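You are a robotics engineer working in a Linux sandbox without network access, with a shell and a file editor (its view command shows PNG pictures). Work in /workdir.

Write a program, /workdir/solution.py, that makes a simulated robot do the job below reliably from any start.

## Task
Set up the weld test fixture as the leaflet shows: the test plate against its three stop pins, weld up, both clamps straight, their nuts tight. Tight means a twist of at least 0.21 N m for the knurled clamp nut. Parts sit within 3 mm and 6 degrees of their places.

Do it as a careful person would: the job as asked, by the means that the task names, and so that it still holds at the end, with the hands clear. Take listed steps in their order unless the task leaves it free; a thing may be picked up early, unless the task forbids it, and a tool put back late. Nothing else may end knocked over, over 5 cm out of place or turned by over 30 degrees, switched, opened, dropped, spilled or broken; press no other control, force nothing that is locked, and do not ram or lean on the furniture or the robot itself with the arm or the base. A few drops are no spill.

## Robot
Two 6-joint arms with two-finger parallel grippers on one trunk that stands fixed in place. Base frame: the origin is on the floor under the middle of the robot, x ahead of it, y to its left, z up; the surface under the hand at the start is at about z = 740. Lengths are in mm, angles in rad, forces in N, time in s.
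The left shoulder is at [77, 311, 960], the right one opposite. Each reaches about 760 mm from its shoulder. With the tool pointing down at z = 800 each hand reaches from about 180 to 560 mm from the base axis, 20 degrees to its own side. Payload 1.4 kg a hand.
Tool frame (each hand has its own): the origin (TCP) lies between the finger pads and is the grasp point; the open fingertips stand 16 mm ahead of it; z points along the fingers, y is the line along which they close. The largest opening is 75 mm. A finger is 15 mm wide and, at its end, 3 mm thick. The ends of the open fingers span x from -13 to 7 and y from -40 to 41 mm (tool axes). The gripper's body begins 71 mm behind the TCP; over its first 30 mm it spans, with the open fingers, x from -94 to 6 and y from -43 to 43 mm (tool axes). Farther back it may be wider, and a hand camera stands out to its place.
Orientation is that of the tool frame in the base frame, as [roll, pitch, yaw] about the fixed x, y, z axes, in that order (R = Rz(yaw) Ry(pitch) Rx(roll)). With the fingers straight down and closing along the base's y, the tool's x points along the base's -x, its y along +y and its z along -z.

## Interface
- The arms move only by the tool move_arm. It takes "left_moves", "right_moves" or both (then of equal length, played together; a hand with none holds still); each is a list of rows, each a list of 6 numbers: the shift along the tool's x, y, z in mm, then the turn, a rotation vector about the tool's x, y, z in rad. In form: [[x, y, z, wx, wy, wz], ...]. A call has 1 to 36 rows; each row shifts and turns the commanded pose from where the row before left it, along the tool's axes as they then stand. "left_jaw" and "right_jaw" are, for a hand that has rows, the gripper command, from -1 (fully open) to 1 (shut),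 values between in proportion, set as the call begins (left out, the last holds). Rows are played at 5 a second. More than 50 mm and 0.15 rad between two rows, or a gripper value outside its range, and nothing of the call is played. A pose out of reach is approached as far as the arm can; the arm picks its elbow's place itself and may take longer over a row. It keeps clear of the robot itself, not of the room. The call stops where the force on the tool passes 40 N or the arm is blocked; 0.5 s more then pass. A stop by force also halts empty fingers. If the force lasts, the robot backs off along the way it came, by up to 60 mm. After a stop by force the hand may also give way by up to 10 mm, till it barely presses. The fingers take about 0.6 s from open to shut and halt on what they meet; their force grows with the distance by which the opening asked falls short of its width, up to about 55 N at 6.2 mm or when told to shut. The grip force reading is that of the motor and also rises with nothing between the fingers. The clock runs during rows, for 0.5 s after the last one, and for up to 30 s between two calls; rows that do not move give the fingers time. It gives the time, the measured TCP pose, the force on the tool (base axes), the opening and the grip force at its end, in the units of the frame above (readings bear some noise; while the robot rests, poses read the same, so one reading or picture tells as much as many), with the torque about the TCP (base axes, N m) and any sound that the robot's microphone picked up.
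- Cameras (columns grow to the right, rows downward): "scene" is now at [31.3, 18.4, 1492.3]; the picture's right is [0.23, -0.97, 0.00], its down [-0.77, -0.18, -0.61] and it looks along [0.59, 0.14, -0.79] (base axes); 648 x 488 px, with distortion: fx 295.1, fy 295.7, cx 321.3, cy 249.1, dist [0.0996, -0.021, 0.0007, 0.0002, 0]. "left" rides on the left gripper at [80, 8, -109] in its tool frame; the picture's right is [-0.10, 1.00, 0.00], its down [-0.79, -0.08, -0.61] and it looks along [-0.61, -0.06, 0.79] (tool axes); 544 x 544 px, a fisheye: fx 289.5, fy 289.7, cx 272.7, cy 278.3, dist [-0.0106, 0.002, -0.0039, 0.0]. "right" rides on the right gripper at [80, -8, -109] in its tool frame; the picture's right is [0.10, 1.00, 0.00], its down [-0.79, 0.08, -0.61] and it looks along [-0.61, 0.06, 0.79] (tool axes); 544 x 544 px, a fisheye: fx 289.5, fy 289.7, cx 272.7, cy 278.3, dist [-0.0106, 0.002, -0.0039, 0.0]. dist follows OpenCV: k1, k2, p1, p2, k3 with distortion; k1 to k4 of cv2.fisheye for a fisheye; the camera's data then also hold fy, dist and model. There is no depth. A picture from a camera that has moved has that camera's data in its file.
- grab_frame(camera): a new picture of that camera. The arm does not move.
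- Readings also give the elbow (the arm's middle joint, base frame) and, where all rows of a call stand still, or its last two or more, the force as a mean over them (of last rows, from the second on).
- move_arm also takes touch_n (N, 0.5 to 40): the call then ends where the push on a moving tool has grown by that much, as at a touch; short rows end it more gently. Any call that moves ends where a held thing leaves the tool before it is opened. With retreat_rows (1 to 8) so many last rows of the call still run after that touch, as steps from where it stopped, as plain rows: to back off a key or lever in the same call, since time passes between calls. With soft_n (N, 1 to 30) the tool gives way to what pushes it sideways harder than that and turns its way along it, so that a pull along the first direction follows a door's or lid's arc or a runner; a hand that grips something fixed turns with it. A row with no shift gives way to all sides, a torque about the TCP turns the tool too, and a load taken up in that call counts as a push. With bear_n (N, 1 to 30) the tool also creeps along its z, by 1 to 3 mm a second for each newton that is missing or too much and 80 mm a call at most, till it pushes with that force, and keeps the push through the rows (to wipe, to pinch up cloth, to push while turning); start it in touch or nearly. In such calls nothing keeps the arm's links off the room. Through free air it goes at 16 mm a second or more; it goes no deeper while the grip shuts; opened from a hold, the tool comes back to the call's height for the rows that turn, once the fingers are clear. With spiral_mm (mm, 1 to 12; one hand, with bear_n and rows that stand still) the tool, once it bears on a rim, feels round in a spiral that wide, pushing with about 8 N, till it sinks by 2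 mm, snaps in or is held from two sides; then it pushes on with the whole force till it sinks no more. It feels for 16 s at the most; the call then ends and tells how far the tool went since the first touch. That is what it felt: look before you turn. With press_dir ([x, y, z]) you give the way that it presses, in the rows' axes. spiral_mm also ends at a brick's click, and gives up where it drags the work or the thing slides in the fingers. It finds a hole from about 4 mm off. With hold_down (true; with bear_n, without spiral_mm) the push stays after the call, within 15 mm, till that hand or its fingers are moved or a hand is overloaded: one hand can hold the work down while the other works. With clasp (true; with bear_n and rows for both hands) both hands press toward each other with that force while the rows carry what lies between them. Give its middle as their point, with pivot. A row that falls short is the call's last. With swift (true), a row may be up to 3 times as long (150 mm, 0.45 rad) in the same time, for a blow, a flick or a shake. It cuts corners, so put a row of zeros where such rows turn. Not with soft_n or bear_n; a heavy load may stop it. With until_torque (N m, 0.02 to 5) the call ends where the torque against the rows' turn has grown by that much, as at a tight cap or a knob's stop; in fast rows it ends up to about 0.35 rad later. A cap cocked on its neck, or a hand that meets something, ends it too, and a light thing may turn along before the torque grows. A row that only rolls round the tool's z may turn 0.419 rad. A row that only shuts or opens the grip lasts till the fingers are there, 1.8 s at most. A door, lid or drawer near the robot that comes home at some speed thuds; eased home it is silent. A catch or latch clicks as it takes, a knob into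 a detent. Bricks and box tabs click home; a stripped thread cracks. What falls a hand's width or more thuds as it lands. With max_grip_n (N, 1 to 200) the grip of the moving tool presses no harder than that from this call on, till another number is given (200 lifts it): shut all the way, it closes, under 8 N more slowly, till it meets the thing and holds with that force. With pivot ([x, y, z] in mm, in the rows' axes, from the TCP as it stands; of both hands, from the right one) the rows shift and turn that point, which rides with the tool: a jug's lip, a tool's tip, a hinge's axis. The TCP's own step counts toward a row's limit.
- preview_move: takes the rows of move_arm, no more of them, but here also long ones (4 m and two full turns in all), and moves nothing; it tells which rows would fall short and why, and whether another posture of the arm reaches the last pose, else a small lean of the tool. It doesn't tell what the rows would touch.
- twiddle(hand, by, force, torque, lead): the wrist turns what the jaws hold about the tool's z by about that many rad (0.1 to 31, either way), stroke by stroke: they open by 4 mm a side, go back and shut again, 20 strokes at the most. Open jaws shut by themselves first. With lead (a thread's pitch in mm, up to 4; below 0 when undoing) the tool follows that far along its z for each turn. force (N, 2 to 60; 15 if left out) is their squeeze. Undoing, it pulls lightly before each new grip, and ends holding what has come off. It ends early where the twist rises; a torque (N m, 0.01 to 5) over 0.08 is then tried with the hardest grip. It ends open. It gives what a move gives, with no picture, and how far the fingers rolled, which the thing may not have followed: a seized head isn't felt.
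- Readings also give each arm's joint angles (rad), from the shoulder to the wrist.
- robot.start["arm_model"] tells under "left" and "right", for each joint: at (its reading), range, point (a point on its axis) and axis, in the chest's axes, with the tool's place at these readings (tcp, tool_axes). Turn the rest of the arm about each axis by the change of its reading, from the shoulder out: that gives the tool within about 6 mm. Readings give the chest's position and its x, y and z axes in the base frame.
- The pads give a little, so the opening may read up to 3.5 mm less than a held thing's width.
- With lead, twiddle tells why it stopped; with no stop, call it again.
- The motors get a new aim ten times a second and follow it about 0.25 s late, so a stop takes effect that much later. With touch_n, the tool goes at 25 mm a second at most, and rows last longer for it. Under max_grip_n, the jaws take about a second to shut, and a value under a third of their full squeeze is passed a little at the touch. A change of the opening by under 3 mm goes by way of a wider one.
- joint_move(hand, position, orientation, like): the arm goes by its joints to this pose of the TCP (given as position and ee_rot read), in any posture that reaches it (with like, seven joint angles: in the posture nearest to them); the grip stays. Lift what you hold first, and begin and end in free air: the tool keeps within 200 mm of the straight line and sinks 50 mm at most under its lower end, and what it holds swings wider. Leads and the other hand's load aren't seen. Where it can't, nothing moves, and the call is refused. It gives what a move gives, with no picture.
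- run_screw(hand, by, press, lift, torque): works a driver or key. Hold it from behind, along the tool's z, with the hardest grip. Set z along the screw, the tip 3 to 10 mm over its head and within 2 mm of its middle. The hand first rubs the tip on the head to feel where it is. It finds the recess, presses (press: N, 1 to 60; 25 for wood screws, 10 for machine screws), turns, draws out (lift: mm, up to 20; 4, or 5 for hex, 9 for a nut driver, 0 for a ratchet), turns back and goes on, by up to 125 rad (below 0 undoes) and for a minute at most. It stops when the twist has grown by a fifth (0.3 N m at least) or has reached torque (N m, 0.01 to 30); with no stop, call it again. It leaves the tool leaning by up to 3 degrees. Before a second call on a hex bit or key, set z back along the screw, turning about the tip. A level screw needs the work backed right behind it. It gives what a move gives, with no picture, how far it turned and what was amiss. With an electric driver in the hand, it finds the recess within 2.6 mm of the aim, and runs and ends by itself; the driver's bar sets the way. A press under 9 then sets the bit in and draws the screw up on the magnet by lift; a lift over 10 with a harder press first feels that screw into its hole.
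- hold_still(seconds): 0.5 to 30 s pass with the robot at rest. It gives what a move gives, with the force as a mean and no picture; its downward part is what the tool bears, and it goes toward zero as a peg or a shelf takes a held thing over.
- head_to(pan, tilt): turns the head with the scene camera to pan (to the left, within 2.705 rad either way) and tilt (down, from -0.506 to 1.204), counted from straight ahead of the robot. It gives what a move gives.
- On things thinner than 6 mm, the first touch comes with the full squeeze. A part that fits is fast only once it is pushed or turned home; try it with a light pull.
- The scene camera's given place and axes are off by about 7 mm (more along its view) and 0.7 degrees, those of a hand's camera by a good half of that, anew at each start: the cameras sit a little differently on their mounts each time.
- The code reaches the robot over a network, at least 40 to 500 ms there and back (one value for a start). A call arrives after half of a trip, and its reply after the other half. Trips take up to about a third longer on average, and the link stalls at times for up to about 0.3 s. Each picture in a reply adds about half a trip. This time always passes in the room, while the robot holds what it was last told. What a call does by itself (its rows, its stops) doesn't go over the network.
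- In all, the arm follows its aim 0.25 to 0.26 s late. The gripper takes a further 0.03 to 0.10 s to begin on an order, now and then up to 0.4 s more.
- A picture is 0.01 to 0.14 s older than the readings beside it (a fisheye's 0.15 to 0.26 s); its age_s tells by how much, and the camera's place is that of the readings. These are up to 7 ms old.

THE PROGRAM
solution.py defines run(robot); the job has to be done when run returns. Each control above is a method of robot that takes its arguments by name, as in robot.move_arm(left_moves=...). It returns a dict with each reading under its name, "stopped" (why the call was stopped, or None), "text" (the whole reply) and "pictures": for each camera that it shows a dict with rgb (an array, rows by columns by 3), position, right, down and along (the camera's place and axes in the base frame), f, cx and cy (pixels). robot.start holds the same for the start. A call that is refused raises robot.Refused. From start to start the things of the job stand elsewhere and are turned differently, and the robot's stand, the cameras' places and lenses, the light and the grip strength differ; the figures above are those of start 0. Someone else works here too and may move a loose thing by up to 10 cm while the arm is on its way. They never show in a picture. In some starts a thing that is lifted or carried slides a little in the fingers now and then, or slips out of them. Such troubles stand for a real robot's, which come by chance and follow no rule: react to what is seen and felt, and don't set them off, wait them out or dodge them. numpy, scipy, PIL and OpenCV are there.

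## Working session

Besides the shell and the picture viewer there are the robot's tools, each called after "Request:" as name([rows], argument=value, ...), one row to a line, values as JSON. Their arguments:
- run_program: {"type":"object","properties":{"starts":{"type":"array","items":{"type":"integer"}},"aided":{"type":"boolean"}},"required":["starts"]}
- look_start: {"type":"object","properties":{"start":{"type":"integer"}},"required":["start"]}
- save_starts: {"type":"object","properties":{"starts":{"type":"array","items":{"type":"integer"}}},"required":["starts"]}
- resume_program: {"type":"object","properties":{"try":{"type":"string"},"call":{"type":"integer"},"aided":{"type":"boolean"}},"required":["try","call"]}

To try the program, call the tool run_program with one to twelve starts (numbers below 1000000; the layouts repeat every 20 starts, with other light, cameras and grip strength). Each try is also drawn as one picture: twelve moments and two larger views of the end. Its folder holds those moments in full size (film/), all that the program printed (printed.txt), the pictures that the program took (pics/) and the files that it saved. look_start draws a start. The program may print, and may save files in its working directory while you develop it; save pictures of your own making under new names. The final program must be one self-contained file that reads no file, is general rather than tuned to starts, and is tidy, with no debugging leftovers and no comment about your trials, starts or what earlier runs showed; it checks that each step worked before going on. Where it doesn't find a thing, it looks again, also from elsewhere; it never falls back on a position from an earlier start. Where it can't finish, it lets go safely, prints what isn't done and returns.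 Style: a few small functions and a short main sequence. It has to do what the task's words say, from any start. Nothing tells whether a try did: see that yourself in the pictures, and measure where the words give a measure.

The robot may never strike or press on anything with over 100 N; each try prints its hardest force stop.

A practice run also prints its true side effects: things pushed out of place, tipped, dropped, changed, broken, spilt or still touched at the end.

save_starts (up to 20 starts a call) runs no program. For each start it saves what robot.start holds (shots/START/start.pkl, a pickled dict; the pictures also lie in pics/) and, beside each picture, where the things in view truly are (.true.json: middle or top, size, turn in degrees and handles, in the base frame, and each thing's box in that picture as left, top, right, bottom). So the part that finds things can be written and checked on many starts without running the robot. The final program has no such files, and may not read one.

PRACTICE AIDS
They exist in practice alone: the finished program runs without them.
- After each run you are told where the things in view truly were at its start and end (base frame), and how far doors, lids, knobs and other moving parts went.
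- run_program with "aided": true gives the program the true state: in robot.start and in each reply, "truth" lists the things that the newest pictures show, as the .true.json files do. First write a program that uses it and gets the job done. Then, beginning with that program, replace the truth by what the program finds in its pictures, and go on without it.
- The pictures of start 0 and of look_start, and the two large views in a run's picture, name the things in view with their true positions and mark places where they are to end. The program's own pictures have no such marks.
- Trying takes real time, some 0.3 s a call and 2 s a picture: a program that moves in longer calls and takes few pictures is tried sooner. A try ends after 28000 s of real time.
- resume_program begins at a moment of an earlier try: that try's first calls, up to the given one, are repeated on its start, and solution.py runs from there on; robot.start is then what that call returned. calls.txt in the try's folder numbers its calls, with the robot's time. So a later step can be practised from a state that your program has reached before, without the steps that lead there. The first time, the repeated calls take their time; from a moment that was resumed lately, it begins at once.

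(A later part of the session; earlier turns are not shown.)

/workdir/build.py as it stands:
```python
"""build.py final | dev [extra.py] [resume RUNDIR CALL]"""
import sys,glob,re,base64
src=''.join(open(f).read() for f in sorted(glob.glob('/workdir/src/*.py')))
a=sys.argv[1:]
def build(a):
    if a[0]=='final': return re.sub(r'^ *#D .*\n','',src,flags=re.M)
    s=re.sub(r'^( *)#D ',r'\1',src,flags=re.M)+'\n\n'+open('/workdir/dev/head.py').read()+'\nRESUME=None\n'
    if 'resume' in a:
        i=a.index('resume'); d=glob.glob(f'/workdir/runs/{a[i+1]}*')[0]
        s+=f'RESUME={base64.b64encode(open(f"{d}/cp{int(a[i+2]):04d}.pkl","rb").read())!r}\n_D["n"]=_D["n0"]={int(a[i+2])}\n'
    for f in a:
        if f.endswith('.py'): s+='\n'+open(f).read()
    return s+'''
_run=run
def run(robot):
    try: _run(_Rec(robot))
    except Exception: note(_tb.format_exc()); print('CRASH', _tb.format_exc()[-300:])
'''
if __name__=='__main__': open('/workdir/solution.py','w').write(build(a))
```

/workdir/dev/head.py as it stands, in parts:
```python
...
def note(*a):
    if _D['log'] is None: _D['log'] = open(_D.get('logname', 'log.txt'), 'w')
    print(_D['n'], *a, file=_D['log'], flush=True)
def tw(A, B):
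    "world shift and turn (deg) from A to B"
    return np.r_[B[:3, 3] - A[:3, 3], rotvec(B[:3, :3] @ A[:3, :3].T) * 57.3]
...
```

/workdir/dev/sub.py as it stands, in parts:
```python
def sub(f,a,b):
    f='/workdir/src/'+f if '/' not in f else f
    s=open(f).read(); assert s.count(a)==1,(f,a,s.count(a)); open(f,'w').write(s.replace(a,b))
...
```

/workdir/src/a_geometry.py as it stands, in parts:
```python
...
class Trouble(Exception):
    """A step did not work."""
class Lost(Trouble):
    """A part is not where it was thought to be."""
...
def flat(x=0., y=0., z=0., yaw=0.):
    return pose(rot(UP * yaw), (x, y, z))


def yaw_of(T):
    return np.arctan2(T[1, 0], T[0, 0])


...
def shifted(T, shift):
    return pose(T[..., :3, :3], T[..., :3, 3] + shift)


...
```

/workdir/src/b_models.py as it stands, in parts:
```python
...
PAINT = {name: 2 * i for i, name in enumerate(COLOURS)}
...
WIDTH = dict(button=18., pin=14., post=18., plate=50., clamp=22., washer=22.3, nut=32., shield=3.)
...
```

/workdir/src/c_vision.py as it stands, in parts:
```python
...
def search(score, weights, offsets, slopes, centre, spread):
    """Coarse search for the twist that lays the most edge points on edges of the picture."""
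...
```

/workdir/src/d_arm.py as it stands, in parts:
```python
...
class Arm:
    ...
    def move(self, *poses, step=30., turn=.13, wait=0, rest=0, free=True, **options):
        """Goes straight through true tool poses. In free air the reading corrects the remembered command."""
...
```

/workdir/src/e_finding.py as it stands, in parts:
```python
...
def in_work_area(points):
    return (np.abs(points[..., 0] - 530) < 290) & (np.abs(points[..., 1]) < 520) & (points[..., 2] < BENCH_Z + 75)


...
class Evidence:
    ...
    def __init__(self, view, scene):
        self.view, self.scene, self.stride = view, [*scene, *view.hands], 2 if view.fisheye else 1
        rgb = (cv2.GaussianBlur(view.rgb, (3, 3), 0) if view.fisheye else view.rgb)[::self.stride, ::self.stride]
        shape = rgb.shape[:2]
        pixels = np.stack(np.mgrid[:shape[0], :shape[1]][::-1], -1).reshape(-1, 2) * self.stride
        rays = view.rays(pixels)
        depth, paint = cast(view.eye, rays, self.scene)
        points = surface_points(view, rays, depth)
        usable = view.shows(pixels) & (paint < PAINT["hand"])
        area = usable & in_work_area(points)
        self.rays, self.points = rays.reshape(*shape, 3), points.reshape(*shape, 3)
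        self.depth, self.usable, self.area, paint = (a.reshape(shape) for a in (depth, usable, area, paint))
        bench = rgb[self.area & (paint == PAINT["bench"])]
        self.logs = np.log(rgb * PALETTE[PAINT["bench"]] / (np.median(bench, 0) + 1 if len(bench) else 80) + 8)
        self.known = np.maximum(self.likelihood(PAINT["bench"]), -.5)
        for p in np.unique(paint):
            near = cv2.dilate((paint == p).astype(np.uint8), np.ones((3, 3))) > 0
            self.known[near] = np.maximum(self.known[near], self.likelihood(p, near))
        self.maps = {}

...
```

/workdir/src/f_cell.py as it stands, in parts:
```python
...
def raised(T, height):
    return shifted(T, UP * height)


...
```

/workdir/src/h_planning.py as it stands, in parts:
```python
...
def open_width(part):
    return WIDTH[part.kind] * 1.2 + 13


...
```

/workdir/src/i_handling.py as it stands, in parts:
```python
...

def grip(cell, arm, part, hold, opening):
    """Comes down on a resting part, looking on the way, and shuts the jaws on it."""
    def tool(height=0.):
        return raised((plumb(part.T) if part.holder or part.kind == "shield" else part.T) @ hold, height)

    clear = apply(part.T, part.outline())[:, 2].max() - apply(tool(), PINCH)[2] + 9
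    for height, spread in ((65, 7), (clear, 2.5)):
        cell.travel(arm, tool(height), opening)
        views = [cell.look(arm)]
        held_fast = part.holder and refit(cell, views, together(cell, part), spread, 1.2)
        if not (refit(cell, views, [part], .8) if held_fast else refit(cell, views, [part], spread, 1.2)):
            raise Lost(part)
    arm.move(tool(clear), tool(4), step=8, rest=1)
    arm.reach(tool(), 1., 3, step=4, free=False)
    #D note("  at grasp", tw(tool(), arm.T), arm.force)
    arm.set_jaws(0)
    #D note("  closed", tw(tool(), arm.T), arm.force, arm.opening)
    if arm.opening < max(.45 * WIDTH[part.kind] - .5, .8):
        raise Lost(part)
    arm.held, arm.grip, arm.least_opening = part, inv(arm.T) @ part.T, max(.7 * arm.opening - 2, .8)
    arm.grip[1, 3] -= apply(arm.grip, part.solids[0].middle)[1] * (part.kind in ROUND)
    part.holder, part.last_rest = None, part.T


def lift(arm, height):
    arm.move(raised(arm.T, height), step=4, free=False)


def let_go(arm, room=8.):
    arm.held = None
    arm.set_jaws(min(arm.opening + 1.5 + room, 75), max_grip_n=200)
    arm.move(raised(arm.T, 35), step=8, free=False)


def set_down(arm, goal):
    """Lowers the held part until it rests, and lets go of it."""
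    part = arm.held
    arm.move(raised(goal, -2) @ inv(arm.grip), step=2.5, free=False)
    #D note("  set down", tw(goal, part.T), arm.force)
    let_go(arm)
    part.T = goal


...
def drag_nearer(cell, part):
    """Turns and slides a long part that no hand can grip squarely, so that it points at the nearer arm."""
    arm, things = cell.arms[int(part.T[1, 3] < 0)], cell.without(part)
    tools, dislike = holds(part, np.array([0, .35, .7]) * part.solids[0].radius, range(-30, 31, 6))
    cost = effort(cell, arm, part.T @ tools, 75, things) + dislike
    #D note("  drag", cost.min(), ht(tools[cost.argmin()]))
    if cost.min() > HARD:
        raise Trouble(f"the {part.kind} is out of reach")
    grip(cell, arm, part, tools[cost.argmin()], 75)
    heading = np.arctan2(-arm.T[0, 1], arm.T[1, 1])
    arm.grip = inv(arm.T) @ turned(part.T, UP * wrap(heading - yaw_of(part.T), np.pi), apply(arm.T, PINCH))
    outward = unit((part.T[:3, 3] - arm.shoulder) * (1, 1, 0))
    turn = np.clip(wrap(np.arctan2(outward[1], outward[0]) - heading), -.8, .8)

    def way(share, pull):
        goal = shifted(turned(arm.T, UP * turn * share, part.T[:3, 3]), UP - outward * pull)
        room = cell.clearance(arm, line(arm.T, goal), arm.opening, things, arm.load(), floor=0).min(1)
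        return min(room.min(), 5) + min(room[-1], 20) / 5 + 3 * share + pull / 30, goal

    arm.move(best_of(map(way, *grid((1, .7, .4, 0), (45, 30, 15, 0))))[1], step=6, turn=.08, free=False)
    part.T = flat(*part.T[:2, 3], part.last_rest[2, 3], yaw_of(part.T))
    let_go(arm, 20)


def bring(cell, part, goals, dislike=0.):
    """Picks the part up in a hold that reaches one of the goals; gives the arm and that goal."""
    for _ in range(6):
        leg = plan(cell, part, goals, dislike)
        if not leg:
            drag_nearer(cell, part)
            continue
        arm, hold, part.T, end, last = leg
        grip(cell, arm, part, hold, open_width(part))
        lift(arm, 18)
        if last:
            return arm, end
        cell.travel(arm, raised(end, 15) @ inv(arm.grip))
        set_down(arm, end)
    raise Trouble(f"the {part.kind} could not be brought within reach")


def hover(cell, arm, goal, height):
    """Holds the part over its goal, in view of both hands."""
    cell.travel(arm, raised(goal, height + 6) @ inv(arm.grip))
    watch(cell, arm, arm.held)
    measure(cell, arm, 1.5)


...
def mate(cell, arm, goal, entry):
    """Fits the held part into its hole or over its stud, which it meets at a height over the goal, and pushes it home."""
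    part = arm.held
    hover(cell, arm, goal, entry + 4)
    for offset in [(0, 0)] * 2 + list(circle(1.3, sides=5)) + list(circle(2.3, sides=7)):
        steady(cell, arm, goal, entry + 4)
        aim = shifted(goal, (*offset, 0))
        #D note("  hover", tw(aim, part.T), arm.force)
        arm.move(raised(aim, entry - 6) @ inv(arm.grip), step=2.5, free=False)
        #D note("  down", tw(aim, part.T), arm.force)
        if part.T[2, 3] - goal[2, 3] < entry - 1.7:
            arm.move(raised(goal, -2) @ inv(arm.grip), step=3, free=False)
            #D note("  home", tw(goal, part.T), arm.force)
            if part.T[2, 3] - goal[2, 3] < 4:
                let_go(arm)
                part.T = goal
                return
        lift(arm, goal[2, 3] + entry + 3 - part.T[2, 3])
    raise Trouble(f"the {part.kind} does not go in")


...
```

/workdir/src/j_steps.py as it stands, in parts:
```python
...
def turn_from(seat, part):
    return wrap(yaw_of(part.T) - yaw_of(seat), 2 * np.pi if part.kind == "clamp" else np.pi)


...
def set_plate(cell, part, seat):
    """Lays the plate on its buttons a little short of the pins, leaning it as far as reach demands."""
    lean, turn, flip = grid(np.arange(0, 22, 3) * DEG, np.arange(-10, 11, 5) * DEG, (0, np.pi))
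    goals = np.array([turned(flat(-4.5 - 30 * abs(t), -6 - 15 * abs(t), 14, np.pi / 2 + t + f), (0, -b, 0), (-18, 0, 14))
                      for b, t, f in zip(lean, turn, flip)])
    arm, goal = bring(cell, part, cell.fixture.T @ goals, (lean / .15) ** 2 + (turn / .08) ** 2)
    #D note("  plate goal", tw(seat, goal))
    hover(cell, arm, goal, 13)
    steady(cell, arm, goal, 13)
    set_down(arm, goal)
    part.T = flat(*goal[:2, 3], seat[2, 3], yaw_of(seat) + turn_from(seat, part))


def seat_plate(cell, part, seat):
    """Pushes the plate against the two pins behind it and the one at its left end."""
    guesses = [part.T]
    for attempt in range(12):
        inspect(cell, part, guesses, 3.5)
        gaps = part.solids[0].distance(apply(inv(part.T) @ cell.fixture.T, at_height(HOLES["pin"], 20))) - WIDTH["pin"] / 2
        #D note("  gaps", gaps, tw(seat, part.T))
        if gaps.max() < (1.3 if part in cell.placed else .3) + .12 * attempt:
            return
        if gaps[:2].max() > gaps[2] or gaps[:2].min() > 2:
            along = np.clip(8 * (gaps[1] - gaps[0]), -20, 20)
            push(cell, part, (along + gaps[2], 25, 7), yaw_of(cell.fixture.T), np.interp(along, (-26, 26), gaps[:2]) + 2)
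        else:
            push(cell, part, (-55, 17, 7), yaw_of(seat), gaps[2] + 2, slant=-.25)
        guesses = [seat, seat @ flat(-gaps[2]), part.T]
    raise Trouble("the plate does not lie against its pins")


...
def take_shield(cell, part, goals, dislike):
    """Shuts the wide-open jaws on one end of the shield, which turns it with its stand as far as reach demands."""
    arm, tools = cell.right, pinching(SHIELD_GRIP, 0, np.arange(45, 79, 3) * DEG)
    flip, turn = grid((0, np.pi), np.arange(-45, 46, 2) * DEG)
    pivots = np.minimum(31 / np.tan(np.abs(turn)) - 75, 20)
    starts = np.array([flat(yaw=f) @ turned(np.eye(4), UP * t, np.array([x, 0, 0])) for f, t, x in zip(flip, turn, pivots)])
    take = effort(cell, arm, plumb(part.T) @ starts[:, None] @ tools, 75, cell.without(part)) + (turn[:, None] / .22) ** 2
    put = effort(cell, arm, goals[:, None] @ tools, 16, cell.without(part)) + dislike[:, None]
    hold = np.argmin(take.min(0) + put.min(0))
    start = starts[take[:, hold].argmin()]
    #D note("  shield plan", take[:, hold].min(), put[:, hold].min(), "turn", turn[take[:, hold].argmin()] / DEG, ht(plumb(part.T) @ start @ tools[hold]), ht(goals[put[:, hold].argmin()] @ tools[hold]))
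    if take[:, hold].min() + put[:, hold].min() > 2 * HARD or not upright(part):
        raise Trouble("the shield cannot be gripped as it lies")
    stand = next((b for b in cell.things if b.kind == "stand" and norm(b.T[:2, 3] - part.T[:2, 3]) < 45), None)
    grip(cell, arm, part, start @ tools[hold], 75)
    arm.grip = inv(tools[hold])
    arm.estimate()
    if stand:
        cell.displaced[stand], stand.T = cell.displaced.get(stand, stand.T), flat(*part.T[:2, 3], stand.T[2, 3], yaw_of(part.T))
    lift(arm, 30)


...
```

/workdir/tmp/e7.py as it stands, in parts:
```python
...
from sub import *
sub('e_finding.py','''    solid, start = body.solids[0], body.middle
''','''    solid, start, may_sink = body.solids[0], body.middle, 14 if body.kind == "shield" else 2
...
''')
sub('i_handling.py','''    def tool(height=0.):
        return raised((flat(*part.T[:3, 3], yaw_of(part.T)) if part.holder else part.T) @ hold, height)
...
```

```bash
cd /workdir && ./lg 011_start21 674 712 "xxxx"; cat dev/replay.py; cat dev/pics.py
```

```text
674   look left 0.81/147 [ 0.4  0.4  0.4 -0.   0.   0. ]
674   pin down clamp 0.69 [547.9  -3.1 767.6] [ -1.8  -1.3 100. ]
674   FOUND [547.8  -1.5 761.6] [ -1.8  -1.3 100. ]
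674   plan clamp right take 3.6 on 1.2 direct 4.8 from [550 -17 766] h98 t58 to [582   4 792] h86 t57 True
675   travel right [551.1 -26.5 842.7] top 990 merit 10.0
675   travel left [260. 460. 990.] top 990 merit 9.7
681   look right 0.65/128 [-0.9 -0.  -0.1 -0.1 -0.   0. ]
681   refit clamp 0.85/60 [-0.5  2.3 -0.4 -1.1  0.6 -0.2] [547.2   0.8 761.2]
681   travel right [550.6 -23.9 794.8] top 843 merit 4.0
684   look right 0.68/74 [ 0.3  0.2  0.  -0.1 -0.   0. ]
684   refit clamp 0.92/50 [0.1 0.9 0.6 0.4 1.2 0.3] [547.3   1.7 761.8]
688   at grasp [-1.3  0.3  2.6  0.2  0.4  0.2] [-5.4 -1.6  2.9]
689   closed [-1.7  1.6  3.1  0.9  0.3  0.4] [-2.7 -0.5  2.6] 21.1
690   travel right [580.1  -2.8 857.4] top 880 merit 4.0
691   watch 98 116
691   travel left [539.3  69.2 925.6] top 989 merit 10.0
695   look left 0.86/152 [ 0.3  0.7  0.1 -0.  -0.   0.1]
696   look right 0.76/164 [-0.6 -1.2 -0.3 -0.  -0.1 -0.1]
696   measure clamp 1.5 0 0 0.82/80 [-0.9 -5.1 -0.9 -0.6 -0.3 -0.1]
699   look left 0.85/146 [-0.  0.  0. -0. -0.  0.]
700   look right 0.77/158 [-1.   0.6  0.2 -0.   0.   0. ]
700   measure clamp 0.7 0 0 0.90/70 [-0.1  0.1 -0.1 -0.  -0.  -0. ]
700   hover [-0.9  1.  41.5 -0.9  0.4 -0.1] [-4.8 -1.5 -1.2]
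701   down [-0.7  2.5 39.2  0.8 -0.3  0.3] [-2.6 -0.8  3.4]
705   look left 0.83/144 [-0. -0. -0. -0.  0. -0.]
706   look right 0.80/161 [-0.6  0.6 -0.2 -0.   0.   0. ]
706   measure clamp 0.7 0 0 0.87/68 [ 0.2 -0.  -0.  -0.  -0.  -0. ]
706   hover [ 0.5  1.3 40.8 -0.2  0.2 -0.4] [ 0.4  1.  -2. ]
707   down [-0.1  2.  39.2  0.8 -0.1  0.1] [-4.3 -2.3  3.2]
711   look left 0.84/145 [-0. -0.  0. -0.  0. -0.]
712   look right 0.78/156 [-0.  -0.4 -0.3 -0.  -0.  -0.1]
712   measure clamp 0.7 0 0 0.82/64 [-0.1  0.2  0.   0.1 -0.  -0. ]
712   hover [-1.7  0.4 40.9 -0.3  0.6 -0.4] [-0.8 -0.2 -2.6]
"""Replays a run offline.  replay.py RUN [cur] [from to] : draws the fits between those calls into tmp/a.png"""
import sys,glob,pickle,cv2,numpy as np,os
sys.path.insert(0,'/workdir')
def records(d):
    R=[]
    with open(d+'/replies.pkl','rb') as f:
        while True:
            try: R.append(pickle.load(f))
            except EOFError: return R
class End(BaseException): pass
class Replay:
    class Refused(Exception): pass
    def __init__(s,d,g,stop=1e9):
        s.R=records(d); s.d=d; s.i=0; s.g=g; s.stop=stop; s.start=s.R[0][2]
        s.pics=sorted(glob.glob(d+'/pics/*.png'),key=lambda p:int(os.path.basename(p).split('_')[0]))
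        for c,p in s.start['pictures'].items(): p['rgb']=s.pic(c)
    def pic(s,c):
        p=next(p for p in s.pics if p.endswith(c+'.png')); s.pics.remove(p); return cv2.imread(p)[...,::-1].copy()
    def __getattr__(s,name):
        def call(**k):
            s.i+=1; s.g['_D']['n']+=1
            if s.i>=len(s.R) or s.g['_D']['n']>s.stop: raise End
            n,k0,r=s.R[s.i]
            if n!=name or set(k)!=set(k0): print('DIVERGED at',s.g['_D']['n'],name,n); raise End
            if isinstance(r,str): raise s.Refused(r)
            for c,p in r['pictures'].items(): p['rgb']=s.pic(c)
            s.g['_D']['n']+=r.get('extra',0)
            return r
        return call
def rundir(r): return glob.glob(f'/workdir/runs/{r}')[0] if glob.glob(f'/workdir/runs/{r}') else glob.glob(f'/workdir/runs/{r}*')[0]
def replay(run,stop=1e9,hook=None,source=None):
    d=rundir(run); g={'__name__':'sol'}; exec(source or open(d+'/solution.py').read(),g)
    g['_D'].update(replay=True,logname='/workdir/tmp/replay.log')
    if hook: hook(g)
    try: g['_run'](Replay(d,g,stop))
    except (End,Exception) as e:
        tb=e.__traceback__; g['frames']={}
        while tb: g['frames'][tb.tb_frame.f_code.co_name]=tb.tb_frame.f_locals; tb=tb.tb_next
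    return g
def draw(view,e,agree,size=320):
    lo,hi=e.pixels.min(0),e.pixels.max(0); c=(lo+hi)/2; w=max((hi-lo).max()*1.3,70); sc=size/w
    M=np.array([[sc,0,size/2-c[0]*sc],[0,sc,size/2-c[1]*sc]]); im=cv2.warpAffine((view.rgb.clip(0)/255)**.75*255,M,(size,size),flags=cv2.INTER_CUBIC).clip(0,255).astype(np.uint8)
    for p,a in zip(e.pixels,agree): cv2.circle(im,tuple(np.round((M@np.r_[p,1])*16).astype(int)),18,(0,255,0) if a else (255,0,0),-1,cv2.LINE_AA,4)
    return np.ascontiguousarray(im[::-1,::-1] if view.fisheye else im)
def sheet(ims,cols=4):
    while len(ims)%cols: ims.append(ims[0]*0)
    cv2.imwrite('/workdir/tmp/a.png',np.vstack([np.hstack(ims[i:i+cols]) for i in range(0,len(ims),cols)])[...,::-1])
if __name__=='__main__':
    a=sys.argv[2:]; lo,hi=int(a[0]),int(a[1]); ims=[]
    def hook(g):
        def fitted(fit,views,bodies,cam):
            if g['_D']['n']>=lo and (cam==('cam' in a) or 'all' in a) and hasattr(fit,'sets'):
                k=0
                for e in fit.sets:
                    if len(e.pixels): im=draw(e.view,e,fit.agree[k:k+len(e.pixels)]); cv2.putText(im,'%d %.2f'%(g['_D']['n'],fit.share),(5,20),0,.6,(255,255,0),2); ims.append(im)
                    k+=len(e.pixels)
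        g['fitted']=fitted
    replay(sys.argv[1],hi,hook); sheet(ims[:16])
"""pics.py RUN:call[:x:y:w] ... -> tmp/a.png (picture taken at that call)"""
import sys; sys.path.insert(0,'/workdir/dev')
from replay import *
import re
def picture(run,call):
    d=rundir(run); R=records(d); m=re.search(r'_D\["n0"\]=(\d+)',open(d+'/solution.py').read()); n0=int(m[1]) if m else 0
    pics=sorted(glob.glob(d+'/pics/*.png'),key=lambda p:int(os.path.basename(p).split('_')[0]))
    i=n0-1
    for n,k,r in R:
        i+=1+(r.get('extra',0) if isinstance(r,dict) else 0)
        for c in (r['pictures'] if isinstance(r,dict) else ()):
            p=next(p for p in pics if p.endswith(c+'.png')); pics.remove(p)
            if i>=call: return p,c
if __name__=='__main__':
    ims=[]
    for a in sys.argv[1:]:
        a=a.split(':'); p,c=picture(a[0],int(a[1])); im=cv2.imread(p)[...,::-1]
        if c!='scene': im=im[::-1,::-1]
        x,y,w=map(int,a[2:]) if len(a)>2 else (im.shape[1]//2,im.shape[0]//2,min(im.shape[:2]))
        sc=500/w; im=cv2.warpAffine(np.ascontiguousarray(im),np.array([[sc,0,250-x*sc],[0,sc,250-y*sc]]),(500,500),flags=cv2.INTER_CUBIC); im=((im/255)**.75*255).astype(np.uint8)
        cv2.putText(im,':'.join(a[:2]),(5,20),0,.6,(255,255,0),2); ims.append(im)
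    sheet(ims,3)
```

```bash
cd /workdir && rm -f tmp/a.png && python3 dev/pics.py 011_start21:699 011_start21:700 011_start21:826 011_start21:827
```

```text
(no output)
```

View /workdir/tmp/a.png

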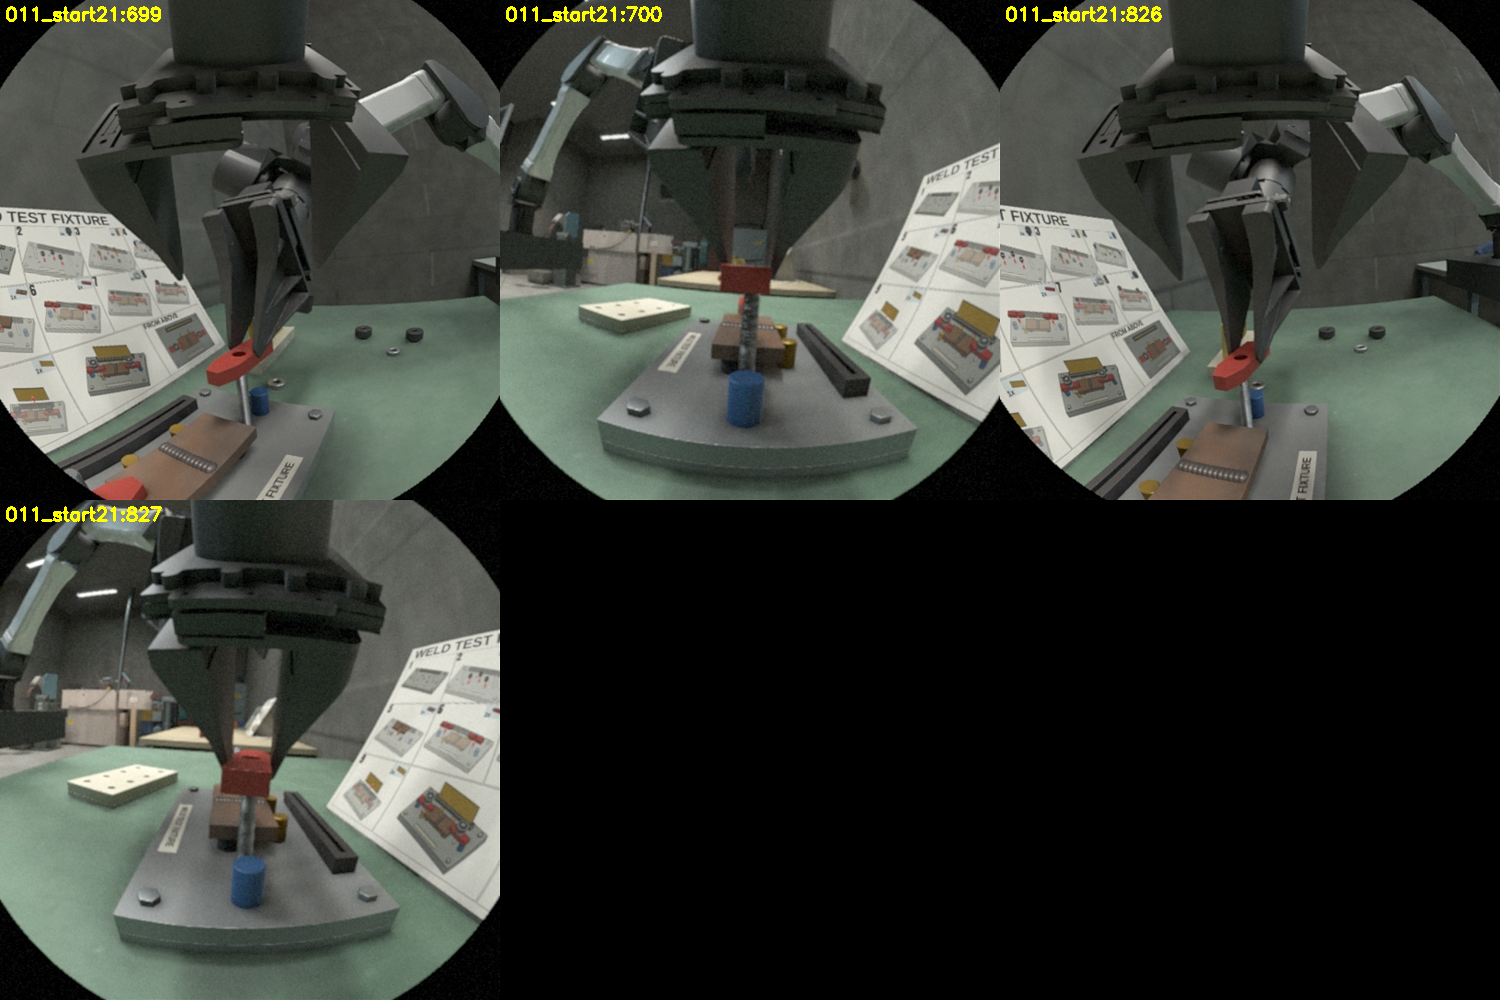

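```bash
cd /workdir && cat > tmp/op.py <<'E'
import glob,re,collections,numpy as np
D=collections.defaultdict(list)
for f in sorted(glob.glob('runs/01[01]*/log.txt')):
    kind=None
    for l in open(f):
        m=re.search(r'STEP (\w+)',l)
        if m: kind=m[1]
        if ' closed ' in l: D[kind].append(float(l.split()[-1]))
for k,v in D.items(): print(k,sorted(collections.Counter(np.round(v).astype(int).tolist()).items()))
# number of tries per mate
T=collections.defaultdict(list)
for f in sorted(glob.glob('runs/011*/log.txt')):
    n=0
    for l in open(f):
        m=re.search(r'STEP (\w+) (.*)',l)
        if m: kind=m[1]+(' R' if '-78' in m[2] or '-106' in m[2] else ''); n=0
        if '  down ' in l: n+=1
        if '  home ' in l: T[kind].append(n); n=0
for k,v in T.items(): print(k,sorted(collections.Counter(v).items()))
E
python3 tmp/op.py; grep -h "STOPPED stop" runs/011*/log.txt | wc -l; grep "STOPPED stop" runs/011*/log.txt | cut -c1-130
```

```text
button [(0, 3), (9, 1), (16, 78), (17, 11)]
pin [(0, 1), (12, 35), (13, 22), (15, 1), (17, 1)]
post [(7, 1), (11, 1), (16, 4), (17, 36)]
plate [(49, 1), (50, 25), (51, 1)]
clamp [(21, 31)]
washer [(0, 1), (21, 12), (22, 7)]
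nut [(30, 8), (31, 9)]
shield [(0, 1), (2, 6), (3, 1)]
button [(1, 30), (2, 2), (3, 2), (6, 1)]
pin [(1, 23), (2, 3)]
post R [(1, 6)]
post [(1, 5), (3, 1)]
clamp [(1, 3), (2, 1), (3, 1)]
clamp R [(1, 3), (3, 1), (16, 1)]
washer [(1, 4)]
washer R [(1, 3)]
nut [(1, 3)]
nut R [(1, 3)]
14
runs/011_start11/log.txt:1248 STOPPED stopped in row 21 (right hand): the force on the tool passed its limit at 40 N (the readings
runs/011_start12/log.txt:512 STOPPED stopped in row 11 (right hand): the held thing left the tool; the commanded pose is now the m
runs/011_start16/log.txt:346 STOPPED stopped in row 13 (left hand): the force on the tool passed its limit at 47 N (the readings a
runs/011_start16/log.txt:382 STOPPED stopped in row 23 (left hand): the force on the tool passed its limit at 42 N (the readings a
runs/011_start21/log.txt:784 STOPPED stopped in row 7 (right hand): the force on the tool passed its limit at 48 N (the readings a
runs/011_start23/log.txt:445 STOPPED stopped in row 6 (right hand): the force on the tool passed its limit at 40 N (the readings a
runs/011_start23/log.txt:446 STOPPED stopped in row 2 (right hand): the force on the tool passed its limit at 44 N (the readings a
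runs/011_start23/log.txt:447 STOPPED stopped in row 2 (right hand): the force on the tool passed its limit at 44 N (the readings a
runs/011_start23/log.txt:448 STOPPED stopped in row 2 (right hand): the force on the tool passed its limit at 43 N (the readings a
runs/011_start23/log.txt:449 STOPPED stopped in row 2 (right hand): the force on the tool passed its limit at 50 N (the readings a
runs/011_start23/log.txt:450 STOPPED stopped in row 2 (right hand): the force on the tool passed its limit at 46 N (the readings a
runs/011_start23/log.txt:451 STOPPED stopped in row 3 (right hand): the force on the tool passed its limit at 43 N (the readings a
runs/011_start23/log.txt:452 STOPPED stopped in row 2 (right hand): the force on the tool passed its limit at 46 N (the readings a
runs/011_start23/log.txt:453 STOPPED stopped in row 2 (right hand): the force on the tool passed its limit at 40 N (the readings a
```

```bash
cd /workdir && for s in 10 29 17 12 16 23 22 18 14; do echo "== $s"; f=runs/011_start$s/log.txt; n=$(grep -n "STEP" $f | tail -1 | cut -d: -f1); tail -n +$n $f | grep -E "STEP|INJECT|pin down|plan |drag|closed|TROUBLE|STOPPED stop" | head -12 | cut -c1-150; done
```

```text
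== 10
194 STEP pin [ 32.3 -26.    0. ]
194   plan pin left take 0.1 on 0.2 direct 0.3 from [512 183 772] h-14 t42 to [597 -32 771] h-36 t42 True
207   closed [-0.2  0.7  0.   0.1 -0.2  0.2] [-1.7  0.6  0. ] 12.4
211 INJECT pin 5 20 [565.9, 109.0, 882.1] 0.0
211 TROUBLE the pin is not where it was ['do_step', 'set_round', 'mate', 'hover', 'travel', 'follow', 'move', 'play']
229   pin down pin 0.32 [784.  -31.2 809.3] [55.5 82.7  9.2]
229   drag 2922.7738586217447 [ 4  2 19] h-150 t126
229 TROUBLE the pin is out of reach ['do_step', 'set_round', 'bring', 'drag_nearer']
246   pin down pin -0.00 [725.  -62.9 804.5] [-66.8  68.8 -28.1]
260   pin down pin 0.00 [813.6 -33.3 801.6] [30.9 95.1  0. ]
270   pin down pin 0.46 [572.4 149.3 746.8] [ 89.5 -44.5  -0.6]
270   drag 2.1188197165041904 [-9  0 14] h-6 t111
== 29
272 STEP pin [32.3 26.   0. ]
272   plan pin left take 0.2 on 0.7 direct 0.9 from [537 248 772] h-7 t51 to [651  30 772] h12 t51 True
282   closed [-0.7 -0.4 -0.7 -0.1 -0.2 -0.3] [-0.2  0.5  1.2] 12.7
287 INJECT pin 5 19 [617.6, 143.6, 868.2] 0.0
287 TROUBLE the pin is not where it was ['do_step', 'set_round', 'mate', 'hover', 'travel', 'follow', 'move', 'play']
302   pin down pin 0.63 [573.2 143.5 747. ] [-90.6 -42.3  -0.5]
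302   drag 1443.472657613522 [-9  0 10] h6 t69
302 TROUBLE the pin is out of reach ['do_step', 'set_round', 'bring', 'drag_nearer']
317   pin down pin 0.64 [573.2 143.6 747.3] [-91.3 -40.7   0.5]
317   drag inf [ 3 -2 14] h150 t180
317 TROUBLE the pin is out of reach ['do_step', 'set_round', 'bring', 'drag_nearer']
331   pin down pin 0.61 [573.1 143.7 747.4] [-91.8 -39.5   0.5]
== 17
56 STEP button [ -9. -40.   0.]
56   plan button left take 0.6 on 0.5 direct 1.1 from [438 215 767] h-26 t42 to [551 -43 767] h-42 t42 True
66   closed [ 0.1  0.5 -0.1  0.1  0.   0. ] [-2.7  1.1  1.8] 16.4
70 INJECT button 5 20 [521.4, 111.2, 872.9] 0.0
70 TROUBLE the button is not where it was ['do_step', 'set_round', 'mate', 'hover', 'travel', 'follow', 'move', 'play']
89   pin down button 0.49 [515.3 176.  748.9] [31.5 94.9 -2.2]
89   drag 105.65339655952971 [-8  0  9] h6 t138
89 TROUBLE the button is out of reach ['do_step', 'set_round', 'bring', 'drag_nearer']
107   pin down button 0.52 [515.3 175.9 748.9] [31.6 94.8 -3.6]
107   drag 106.78376599008452 [-8  0  9] h6 t138
107 TROUBLE the button is out of reach ['do_step', 'set_round', 'bring', 'drag_nearer']
127   pin down button 0.51 [515.2 176.  749. ] [30.9 95.1 -3.3]
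== 12
408 STEP post [   0. -106.    0.]
408   plan post right take 0.6 on 0.4 direct 1.0 from [462 253 774] h33 t54 to [ 575 -112  773] h48 t54 True
420   closed [ 0.8  0.   1.1  0.3 -0.2 -0.3] [-0.9 -1.2  0.4] 16.6
424 INJECT post 23 29 [560.0, -112.2, 829.5] 0.0
424 TROUBLE the post is not where it was ['do_step', 'set_round', 'mate', 'hover', 'travel', 'follow', 'move', 'play']
441   pin down post 0.71 [602.2 -92.3 771. ] [77.9 62.6 -2.2]
441   drag 1.2893137586240433 [-6  0 15] h-6 t120
455   closed [-12.2  19.4   1.2   3.4   2.2   2.9] [-9.9  7.9  1.1] 7.3
455 TROUBLE the post is not where it was ['do_step', 'set_round', 'bring', 'drag_nearer', 'grip']
473   pin down post 0.73 [587.6 -76.5 770.7] [-47.8  87.9  -0.4]
473   plan post left take 23.8 on 7.1 direct inf from [586 -74 766] h-62 t42 to [384   0 744] h0 t42 False
480 TROUBLE the post is not where it was ['do_step', 'set_round', 'bring', 'grip']
== 16
235 STEP pin [-19.   62.3   0. ]
235   plan pin left take 0.3 on 0.8 direct 1.1 from [471 269 772] h-5 t57 to [540  56 772] h-12 t57 True
246   closed [ 0.9 -0.1  0.1 -0.2 -0.1 -0.1] [ 0.8 -1.2  0.4] 12.5
250 INJECT pin 13 17 [543.9, 65.4, 797.7] 0.0
250 TROUBLE the pin is not where it was ['do_step', 'set_round', 'mate', 'hover', 'travel', 'follow', 'move', 'play']
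279   pin down pin -0.04 [687.7 -33.6 819.3] [75.  64.9 13.1]
291   pin down pin 0.53 [775.1 -78.9 807. ] [ 3.1 98.7 15.7]
291   drag inf [ 3 -2 14] h150 t180
291 TROUBLE the pin is out of reach ['do_step', 'set_round', 'bring', 'drag_nearer']
321   pin down pin 0.00 [781.4 -78.9 805.7] [47.  87.9  7.2]
334   pin down pin 0.67 [563.9  60.1 769. ] [98.9 14.6 -2.1]
334   drag 5.890575159521598 [-9  0 13] h-24 t153
== 23
380 STEP button [-9. 40.  0.]
380   plan button left take 0.5 on 0.8 direct 1.3 from [483 325 768] h1 t51 to [570  79 767] h12 t51 True
392   closed [ 0.8  0.3 -0.1  0.   0.1 -0. ] [ 0.   0.  -0.7] 16.2
396 INJECT button 18 22 [551.4, 89.8, 794.9] 0.0
396 TROUBLE the button is not where it was ['do_step', 'set_round', 'mate', 'hover', 'travel', 'follow', 'move', 'play']
416   pin down button 0.00 [ 821.7 -137.8  796. ] [  0.   0. 100.]
424   pin down button -0.00 [ 549.3 -437.7  731.8] [-27.3 -96.2   0.9]
432   pin down button 0.45 [582.8 101.3 771.2] [74.5 66.7 -1. ]
432   plan button right take 10.4 on 8.6 direct inf from [584 102 771] h42 t53 to [403   8 749] h72 t54 False
444   closed [-4.8  6.1  1.8  0.7  0.   2.4] [-6.3  1.1  2.2] 9.2
445 STOPPED stopped in row 6 (right hand): the force on the tool passed its limit at 40 N (the readings are from after the stop); the commanded pose i
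446 STOPPED stopped in row 2 (right hand): the force on the tool passed its limit at 44 N (the readings are from after the stop); the commanded pose i
== 22
905 STEP washer [  0. -78.  38.]
905   plan washer right take 0.8 on 1.1 direct 2.0 from [ 561 -220  743] h12 t39 to [553 -94 803] h25 t39 True
917   closed [ 0.6  1.1  1.   0.2 -0.   0.4] [-4.1 -0.6  4.6] 21.4
921 INJECT washer 11 15 [567.3, -81.4, 849.8] 0.0
921 TROUBLE the washer is not where it was ['do_step', 'set_round', 'mate', 'hover', 'travel', 'follow', 'move', 'play']
938   pin down washer 0.27 [ 629.6 -187.   743.2] [  3.1  -1.4 -99.9]
938   drag inf [ 3 -2  5] h150 t180
938 TROUBLE the washer is out of reach ['do_step', 'set_round', 'bring', 'drag_nearer']
953   pin down washer 0.27 [ 629.4 -186.9  743.3] [ -0.1  -0.9 100. ]
953   drag 91.8236951951043 [-8  0  3] h-30 t45
953 TROUBLE the washer is out of reach ['do_step', 'set_round', 'bring', 'drag_nearer']
968   pin down washer 0.32 [ 629.7 -186.8  743.2] [   2.3   -1.4 -100. ]
== 18
764 STEP washer [ 0. 78. 38.]
764   plan washer right take 0.8 on 1.1 direct 2.0 from [ 552 -308  743] h-6 t42 to [569  85 803] h30 t42 True
768 TROUBLE the washer is not where it was ['do_step', 'set_round', 'bring', 'grip']
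801   pin down washer 0.26 [ 491.7 -251.3  742.5] [ -1.1  -0.9 100. ]
801   plan washer right take 2.4 on 1.1 direct 3.6 from [ 492 -251  741] h30 t43 to [569  85 803] h30 t42 True
813   closed [0.6 1.1 1.1 0.3 0.  0.2] [-2.1  0.1  5.3] 21.4
817 INJECT washer 15 25 [578.6, 11.8, 889.2] 0.0
817 TROUBLE the washer is not where it was ['do_step', 'set_round', 'mate', 'hover', 'travel', 'follow', 'move', 'play']
862   pin down washer 0.15 [737.  -91.3 742.5] [-81.7 -41.8  39.7]
877   pin down washer 0.14 [588.6 -28.1 791.6] [  -0.1   -0.2 -100. ]
889   pin down washer 0.24 [ 690.4 -237.7  755.4] [ 9.1  8.2 99.2]
889   drag 26.15570358543718 [-4  0  3] h-18 t39
== 14
481 STEP plate [ 0.  0. 14.]
481   plan plate left take 1.8 on 2.0 direct 3.8 from [629 217 745] h-63 t54 to [549 -10 782] h-85 t54 True
495   closed [ 3.9  0.3  1.   0.2 -1.2 -0.2] [ 6.4 -0.7 -0.1] 49.7
499 INJECT plate 18 24 [600.4, 85.8, 838.7] 0.0
499 TROUBLE the plate is not where it was ['do_step', 'set_plate', 'hover', 'travel', 'follow', 'move', 'play']
516   pin down plate 0.57 [598.6 136.1 765.4] [-0.9 34.5 93.8]
516   drag 4.483882448428255 [0 0 4] h18 t42
524 TROUBLE the plate is not where it was ['do_step', 'set_plate', 'bring', 'drag_nearer', 'grip']
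546   pin down plate 0.57 [599.  136.  765.2] [-1.  34.8 93.8]
546   drag 4.667242668221138 [0 0 4] h18 t42
554 TROUBLE the plate is not where it was ['do_step', 'set_plate', 'bring', 'drag_nearer', 'grip']
576   pin down plate 0.57 [598.9 136.  765.2] [-0.8 34.8 93.8]
```

```bash
cd /workdir && cp -r src old/src_011 && cat dev/sub.py && cat > tmp/e1.py <<'E'
import sys; sys.path.insert(0,'/workdir/dev')
from sub import *
sub('j_steps','''    part.T = flat(*goal[:2, 3], seat[2, 3], yaw_of(seat) + turn_from(seat, part))
''','''    part.T = flat(*goal[:2, 3], seat[2, 3], yaw_of(goal))
''')
sub('j_steps','''left end."""
    guesses = [part.T]
''','''left end."""
    guesses = [flat(*part.T[:2, 3], seat[2, 3], yaw_of(seat) + turn_from(seat, part))]
''')
sub('j_steps','''    set_down(arm, goal)
    part.T = flat(*goal[:2, 3], seat[2, 3], yaw_of(goal))
''','''    set_down(arm, goal)
''')
sub('i_handling','''    part = arm.held
    hover(cell, arm, goal, entry + 4)
''','''    part, misses = arm.held, []
    hover(cell, arm, goal, entry + 4)
''')
sub('i_handling','''        aim = shifted(goal, (*offset, 0))
''','''        aim = shifted(goal, (*(np.array(offset) - sum(misses) / (len(misses) + 1)), 0))
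''')
sub('i_handling','''        #D note("  down", tw(aim, part.T), arm.force)
''','''        #D note("  down", tw(goal, part.T), tw(goal, aim)[:2], arm.force)
        misses.append(np.clip(part.T[:2, 3] - aim[:2, 3], -3, 3))
''')
sub('i_handling','''    if arm.opening < max(.45 * WIDTH[part.kind] - .5, .8):
        raise Lost(part)
''','''    if not max(widths[0] - 4, .8) < arm.opening < widths[-1] + 3.5:
        raise Lost(part)
''')
sub('i_handling','''def grip(cell, arm, part, hold, opening):
    """Comes down on a resting part, looking on the way, and shuts the jaws on it."""''','''def grip(cell, arm, part, hold, opening, widths):
    """Comes down on a resting part, looking on the way, and shuts the jaws, which must halt within some widths."""''')
sub('i_handling','''def lift(arm, height):
    arm.move(raised(arm.T, height), step=4, free=False)
''','''def lift(arm, height):
    part = arm.held
    arm.move(raised(arm.T, height), step=4, free=False)
    if arm.stopped:
        let_go(arm)
        raise Trouble(f"the {part.kind} is caught")
''')
sub('i_handling','grip(cell, arm, part, tools[cost.argmin()], 75)','grip(cell, arm, part, tools[cost.argmin()], 75, (WIDTH[part.kind], 70))')
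sub('i_handling','grip(cell, arm, part, hold, open_width(part))','grip(cell, arm, part, hold, open_width(part), [WIDTH[part.kind]])')
sub('j_steps','grip(cell, arm, part, start @ tools[hold], 75)','grip(cell, arm, part, start @ tools[hold], 75, (WIDTH["shield"], 10))')
sub('e_finding','area = usable & in_work_area(points)','area = usable & in_work_area(points) & (paint < PAINT["paper"])')
E
python3 tmp/e1.py && python3 build.py dev && timeout 500 python3 dev/fake.py 0 2>&1 | tail -5
```

```text
def sub(f,a,b):
    f='/workdir/src/'+f if '/' not in f else f
    s=open(f).read(); assert s.count(a)==1,(f,a,s.count(a)); open(f,'w').write(s.replace(a,b))
def between(f,a,b,new):
    "replace from the start of a up to the start of b"
    f='/workdir/src/'+f if '/' not in f else f
    s=open(f).read(); assert s.count(a)==1,(f,a,s.count(a)); i=s.index(a); j=s.index(b,i+len(a)) if b else len(s); open(f,'w').write(s[:i]+new+s[j:])Traceback (most recent call last):
  File "/workdir/tmp/e1.py", line 3, in <module>
    sub('j_steps','''    part.T = flat(*goal[:2, 3], seat[2, 3], yaw_of(seat) + turn_from(seat, part))
    ~~~^^^^^^^^^^^^^^^^^^^^^^^^^^^^^^^^^^^^^^^^^^^^^^^^^^^^^^^^^^^^^^^^^^^^^^^^^^^^^^^^^^^^^^^^^^^^^^^
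    ''','''    part.T = flat(*goal[:2, 3], seat[2, 3], yaw_of(goal))
    ^^^^^^^^^^^^^^^^^^^^^^^^^^^^^^^^^^^^^^^^^^^^^^^^^^^^^^^^^^^^^^^^
    ''')
    ^^^^
  File "/workdir/dev/sub.py", line 3, in sub
    s=open(f).read(); assert s.count(a)==1,(f,a,s.count(a)); open(f,'w').write(s.replace(a,b))
      ~~~~^^^
FileNotFoundError: [Errno 2] No such file or directory: '/workdir/src/j_steps'
```

```bash
cd /workdir && sed -i "s|f='/workdir/src/'+f if '/' not in f else f|f='/workdir/src/'+f.removesuffix('.py')+'.py' if '/' not in f else f|" dev/sub.py && python3 tmp/e1.py && python3 build.py dev && timeout 500 python3 dev/fake.py 0 2>&1 | tail -5
```

```text
Trying again: a nut does not get tight.
Trying again: a nut does not get tight.
The fixture is set up.
```

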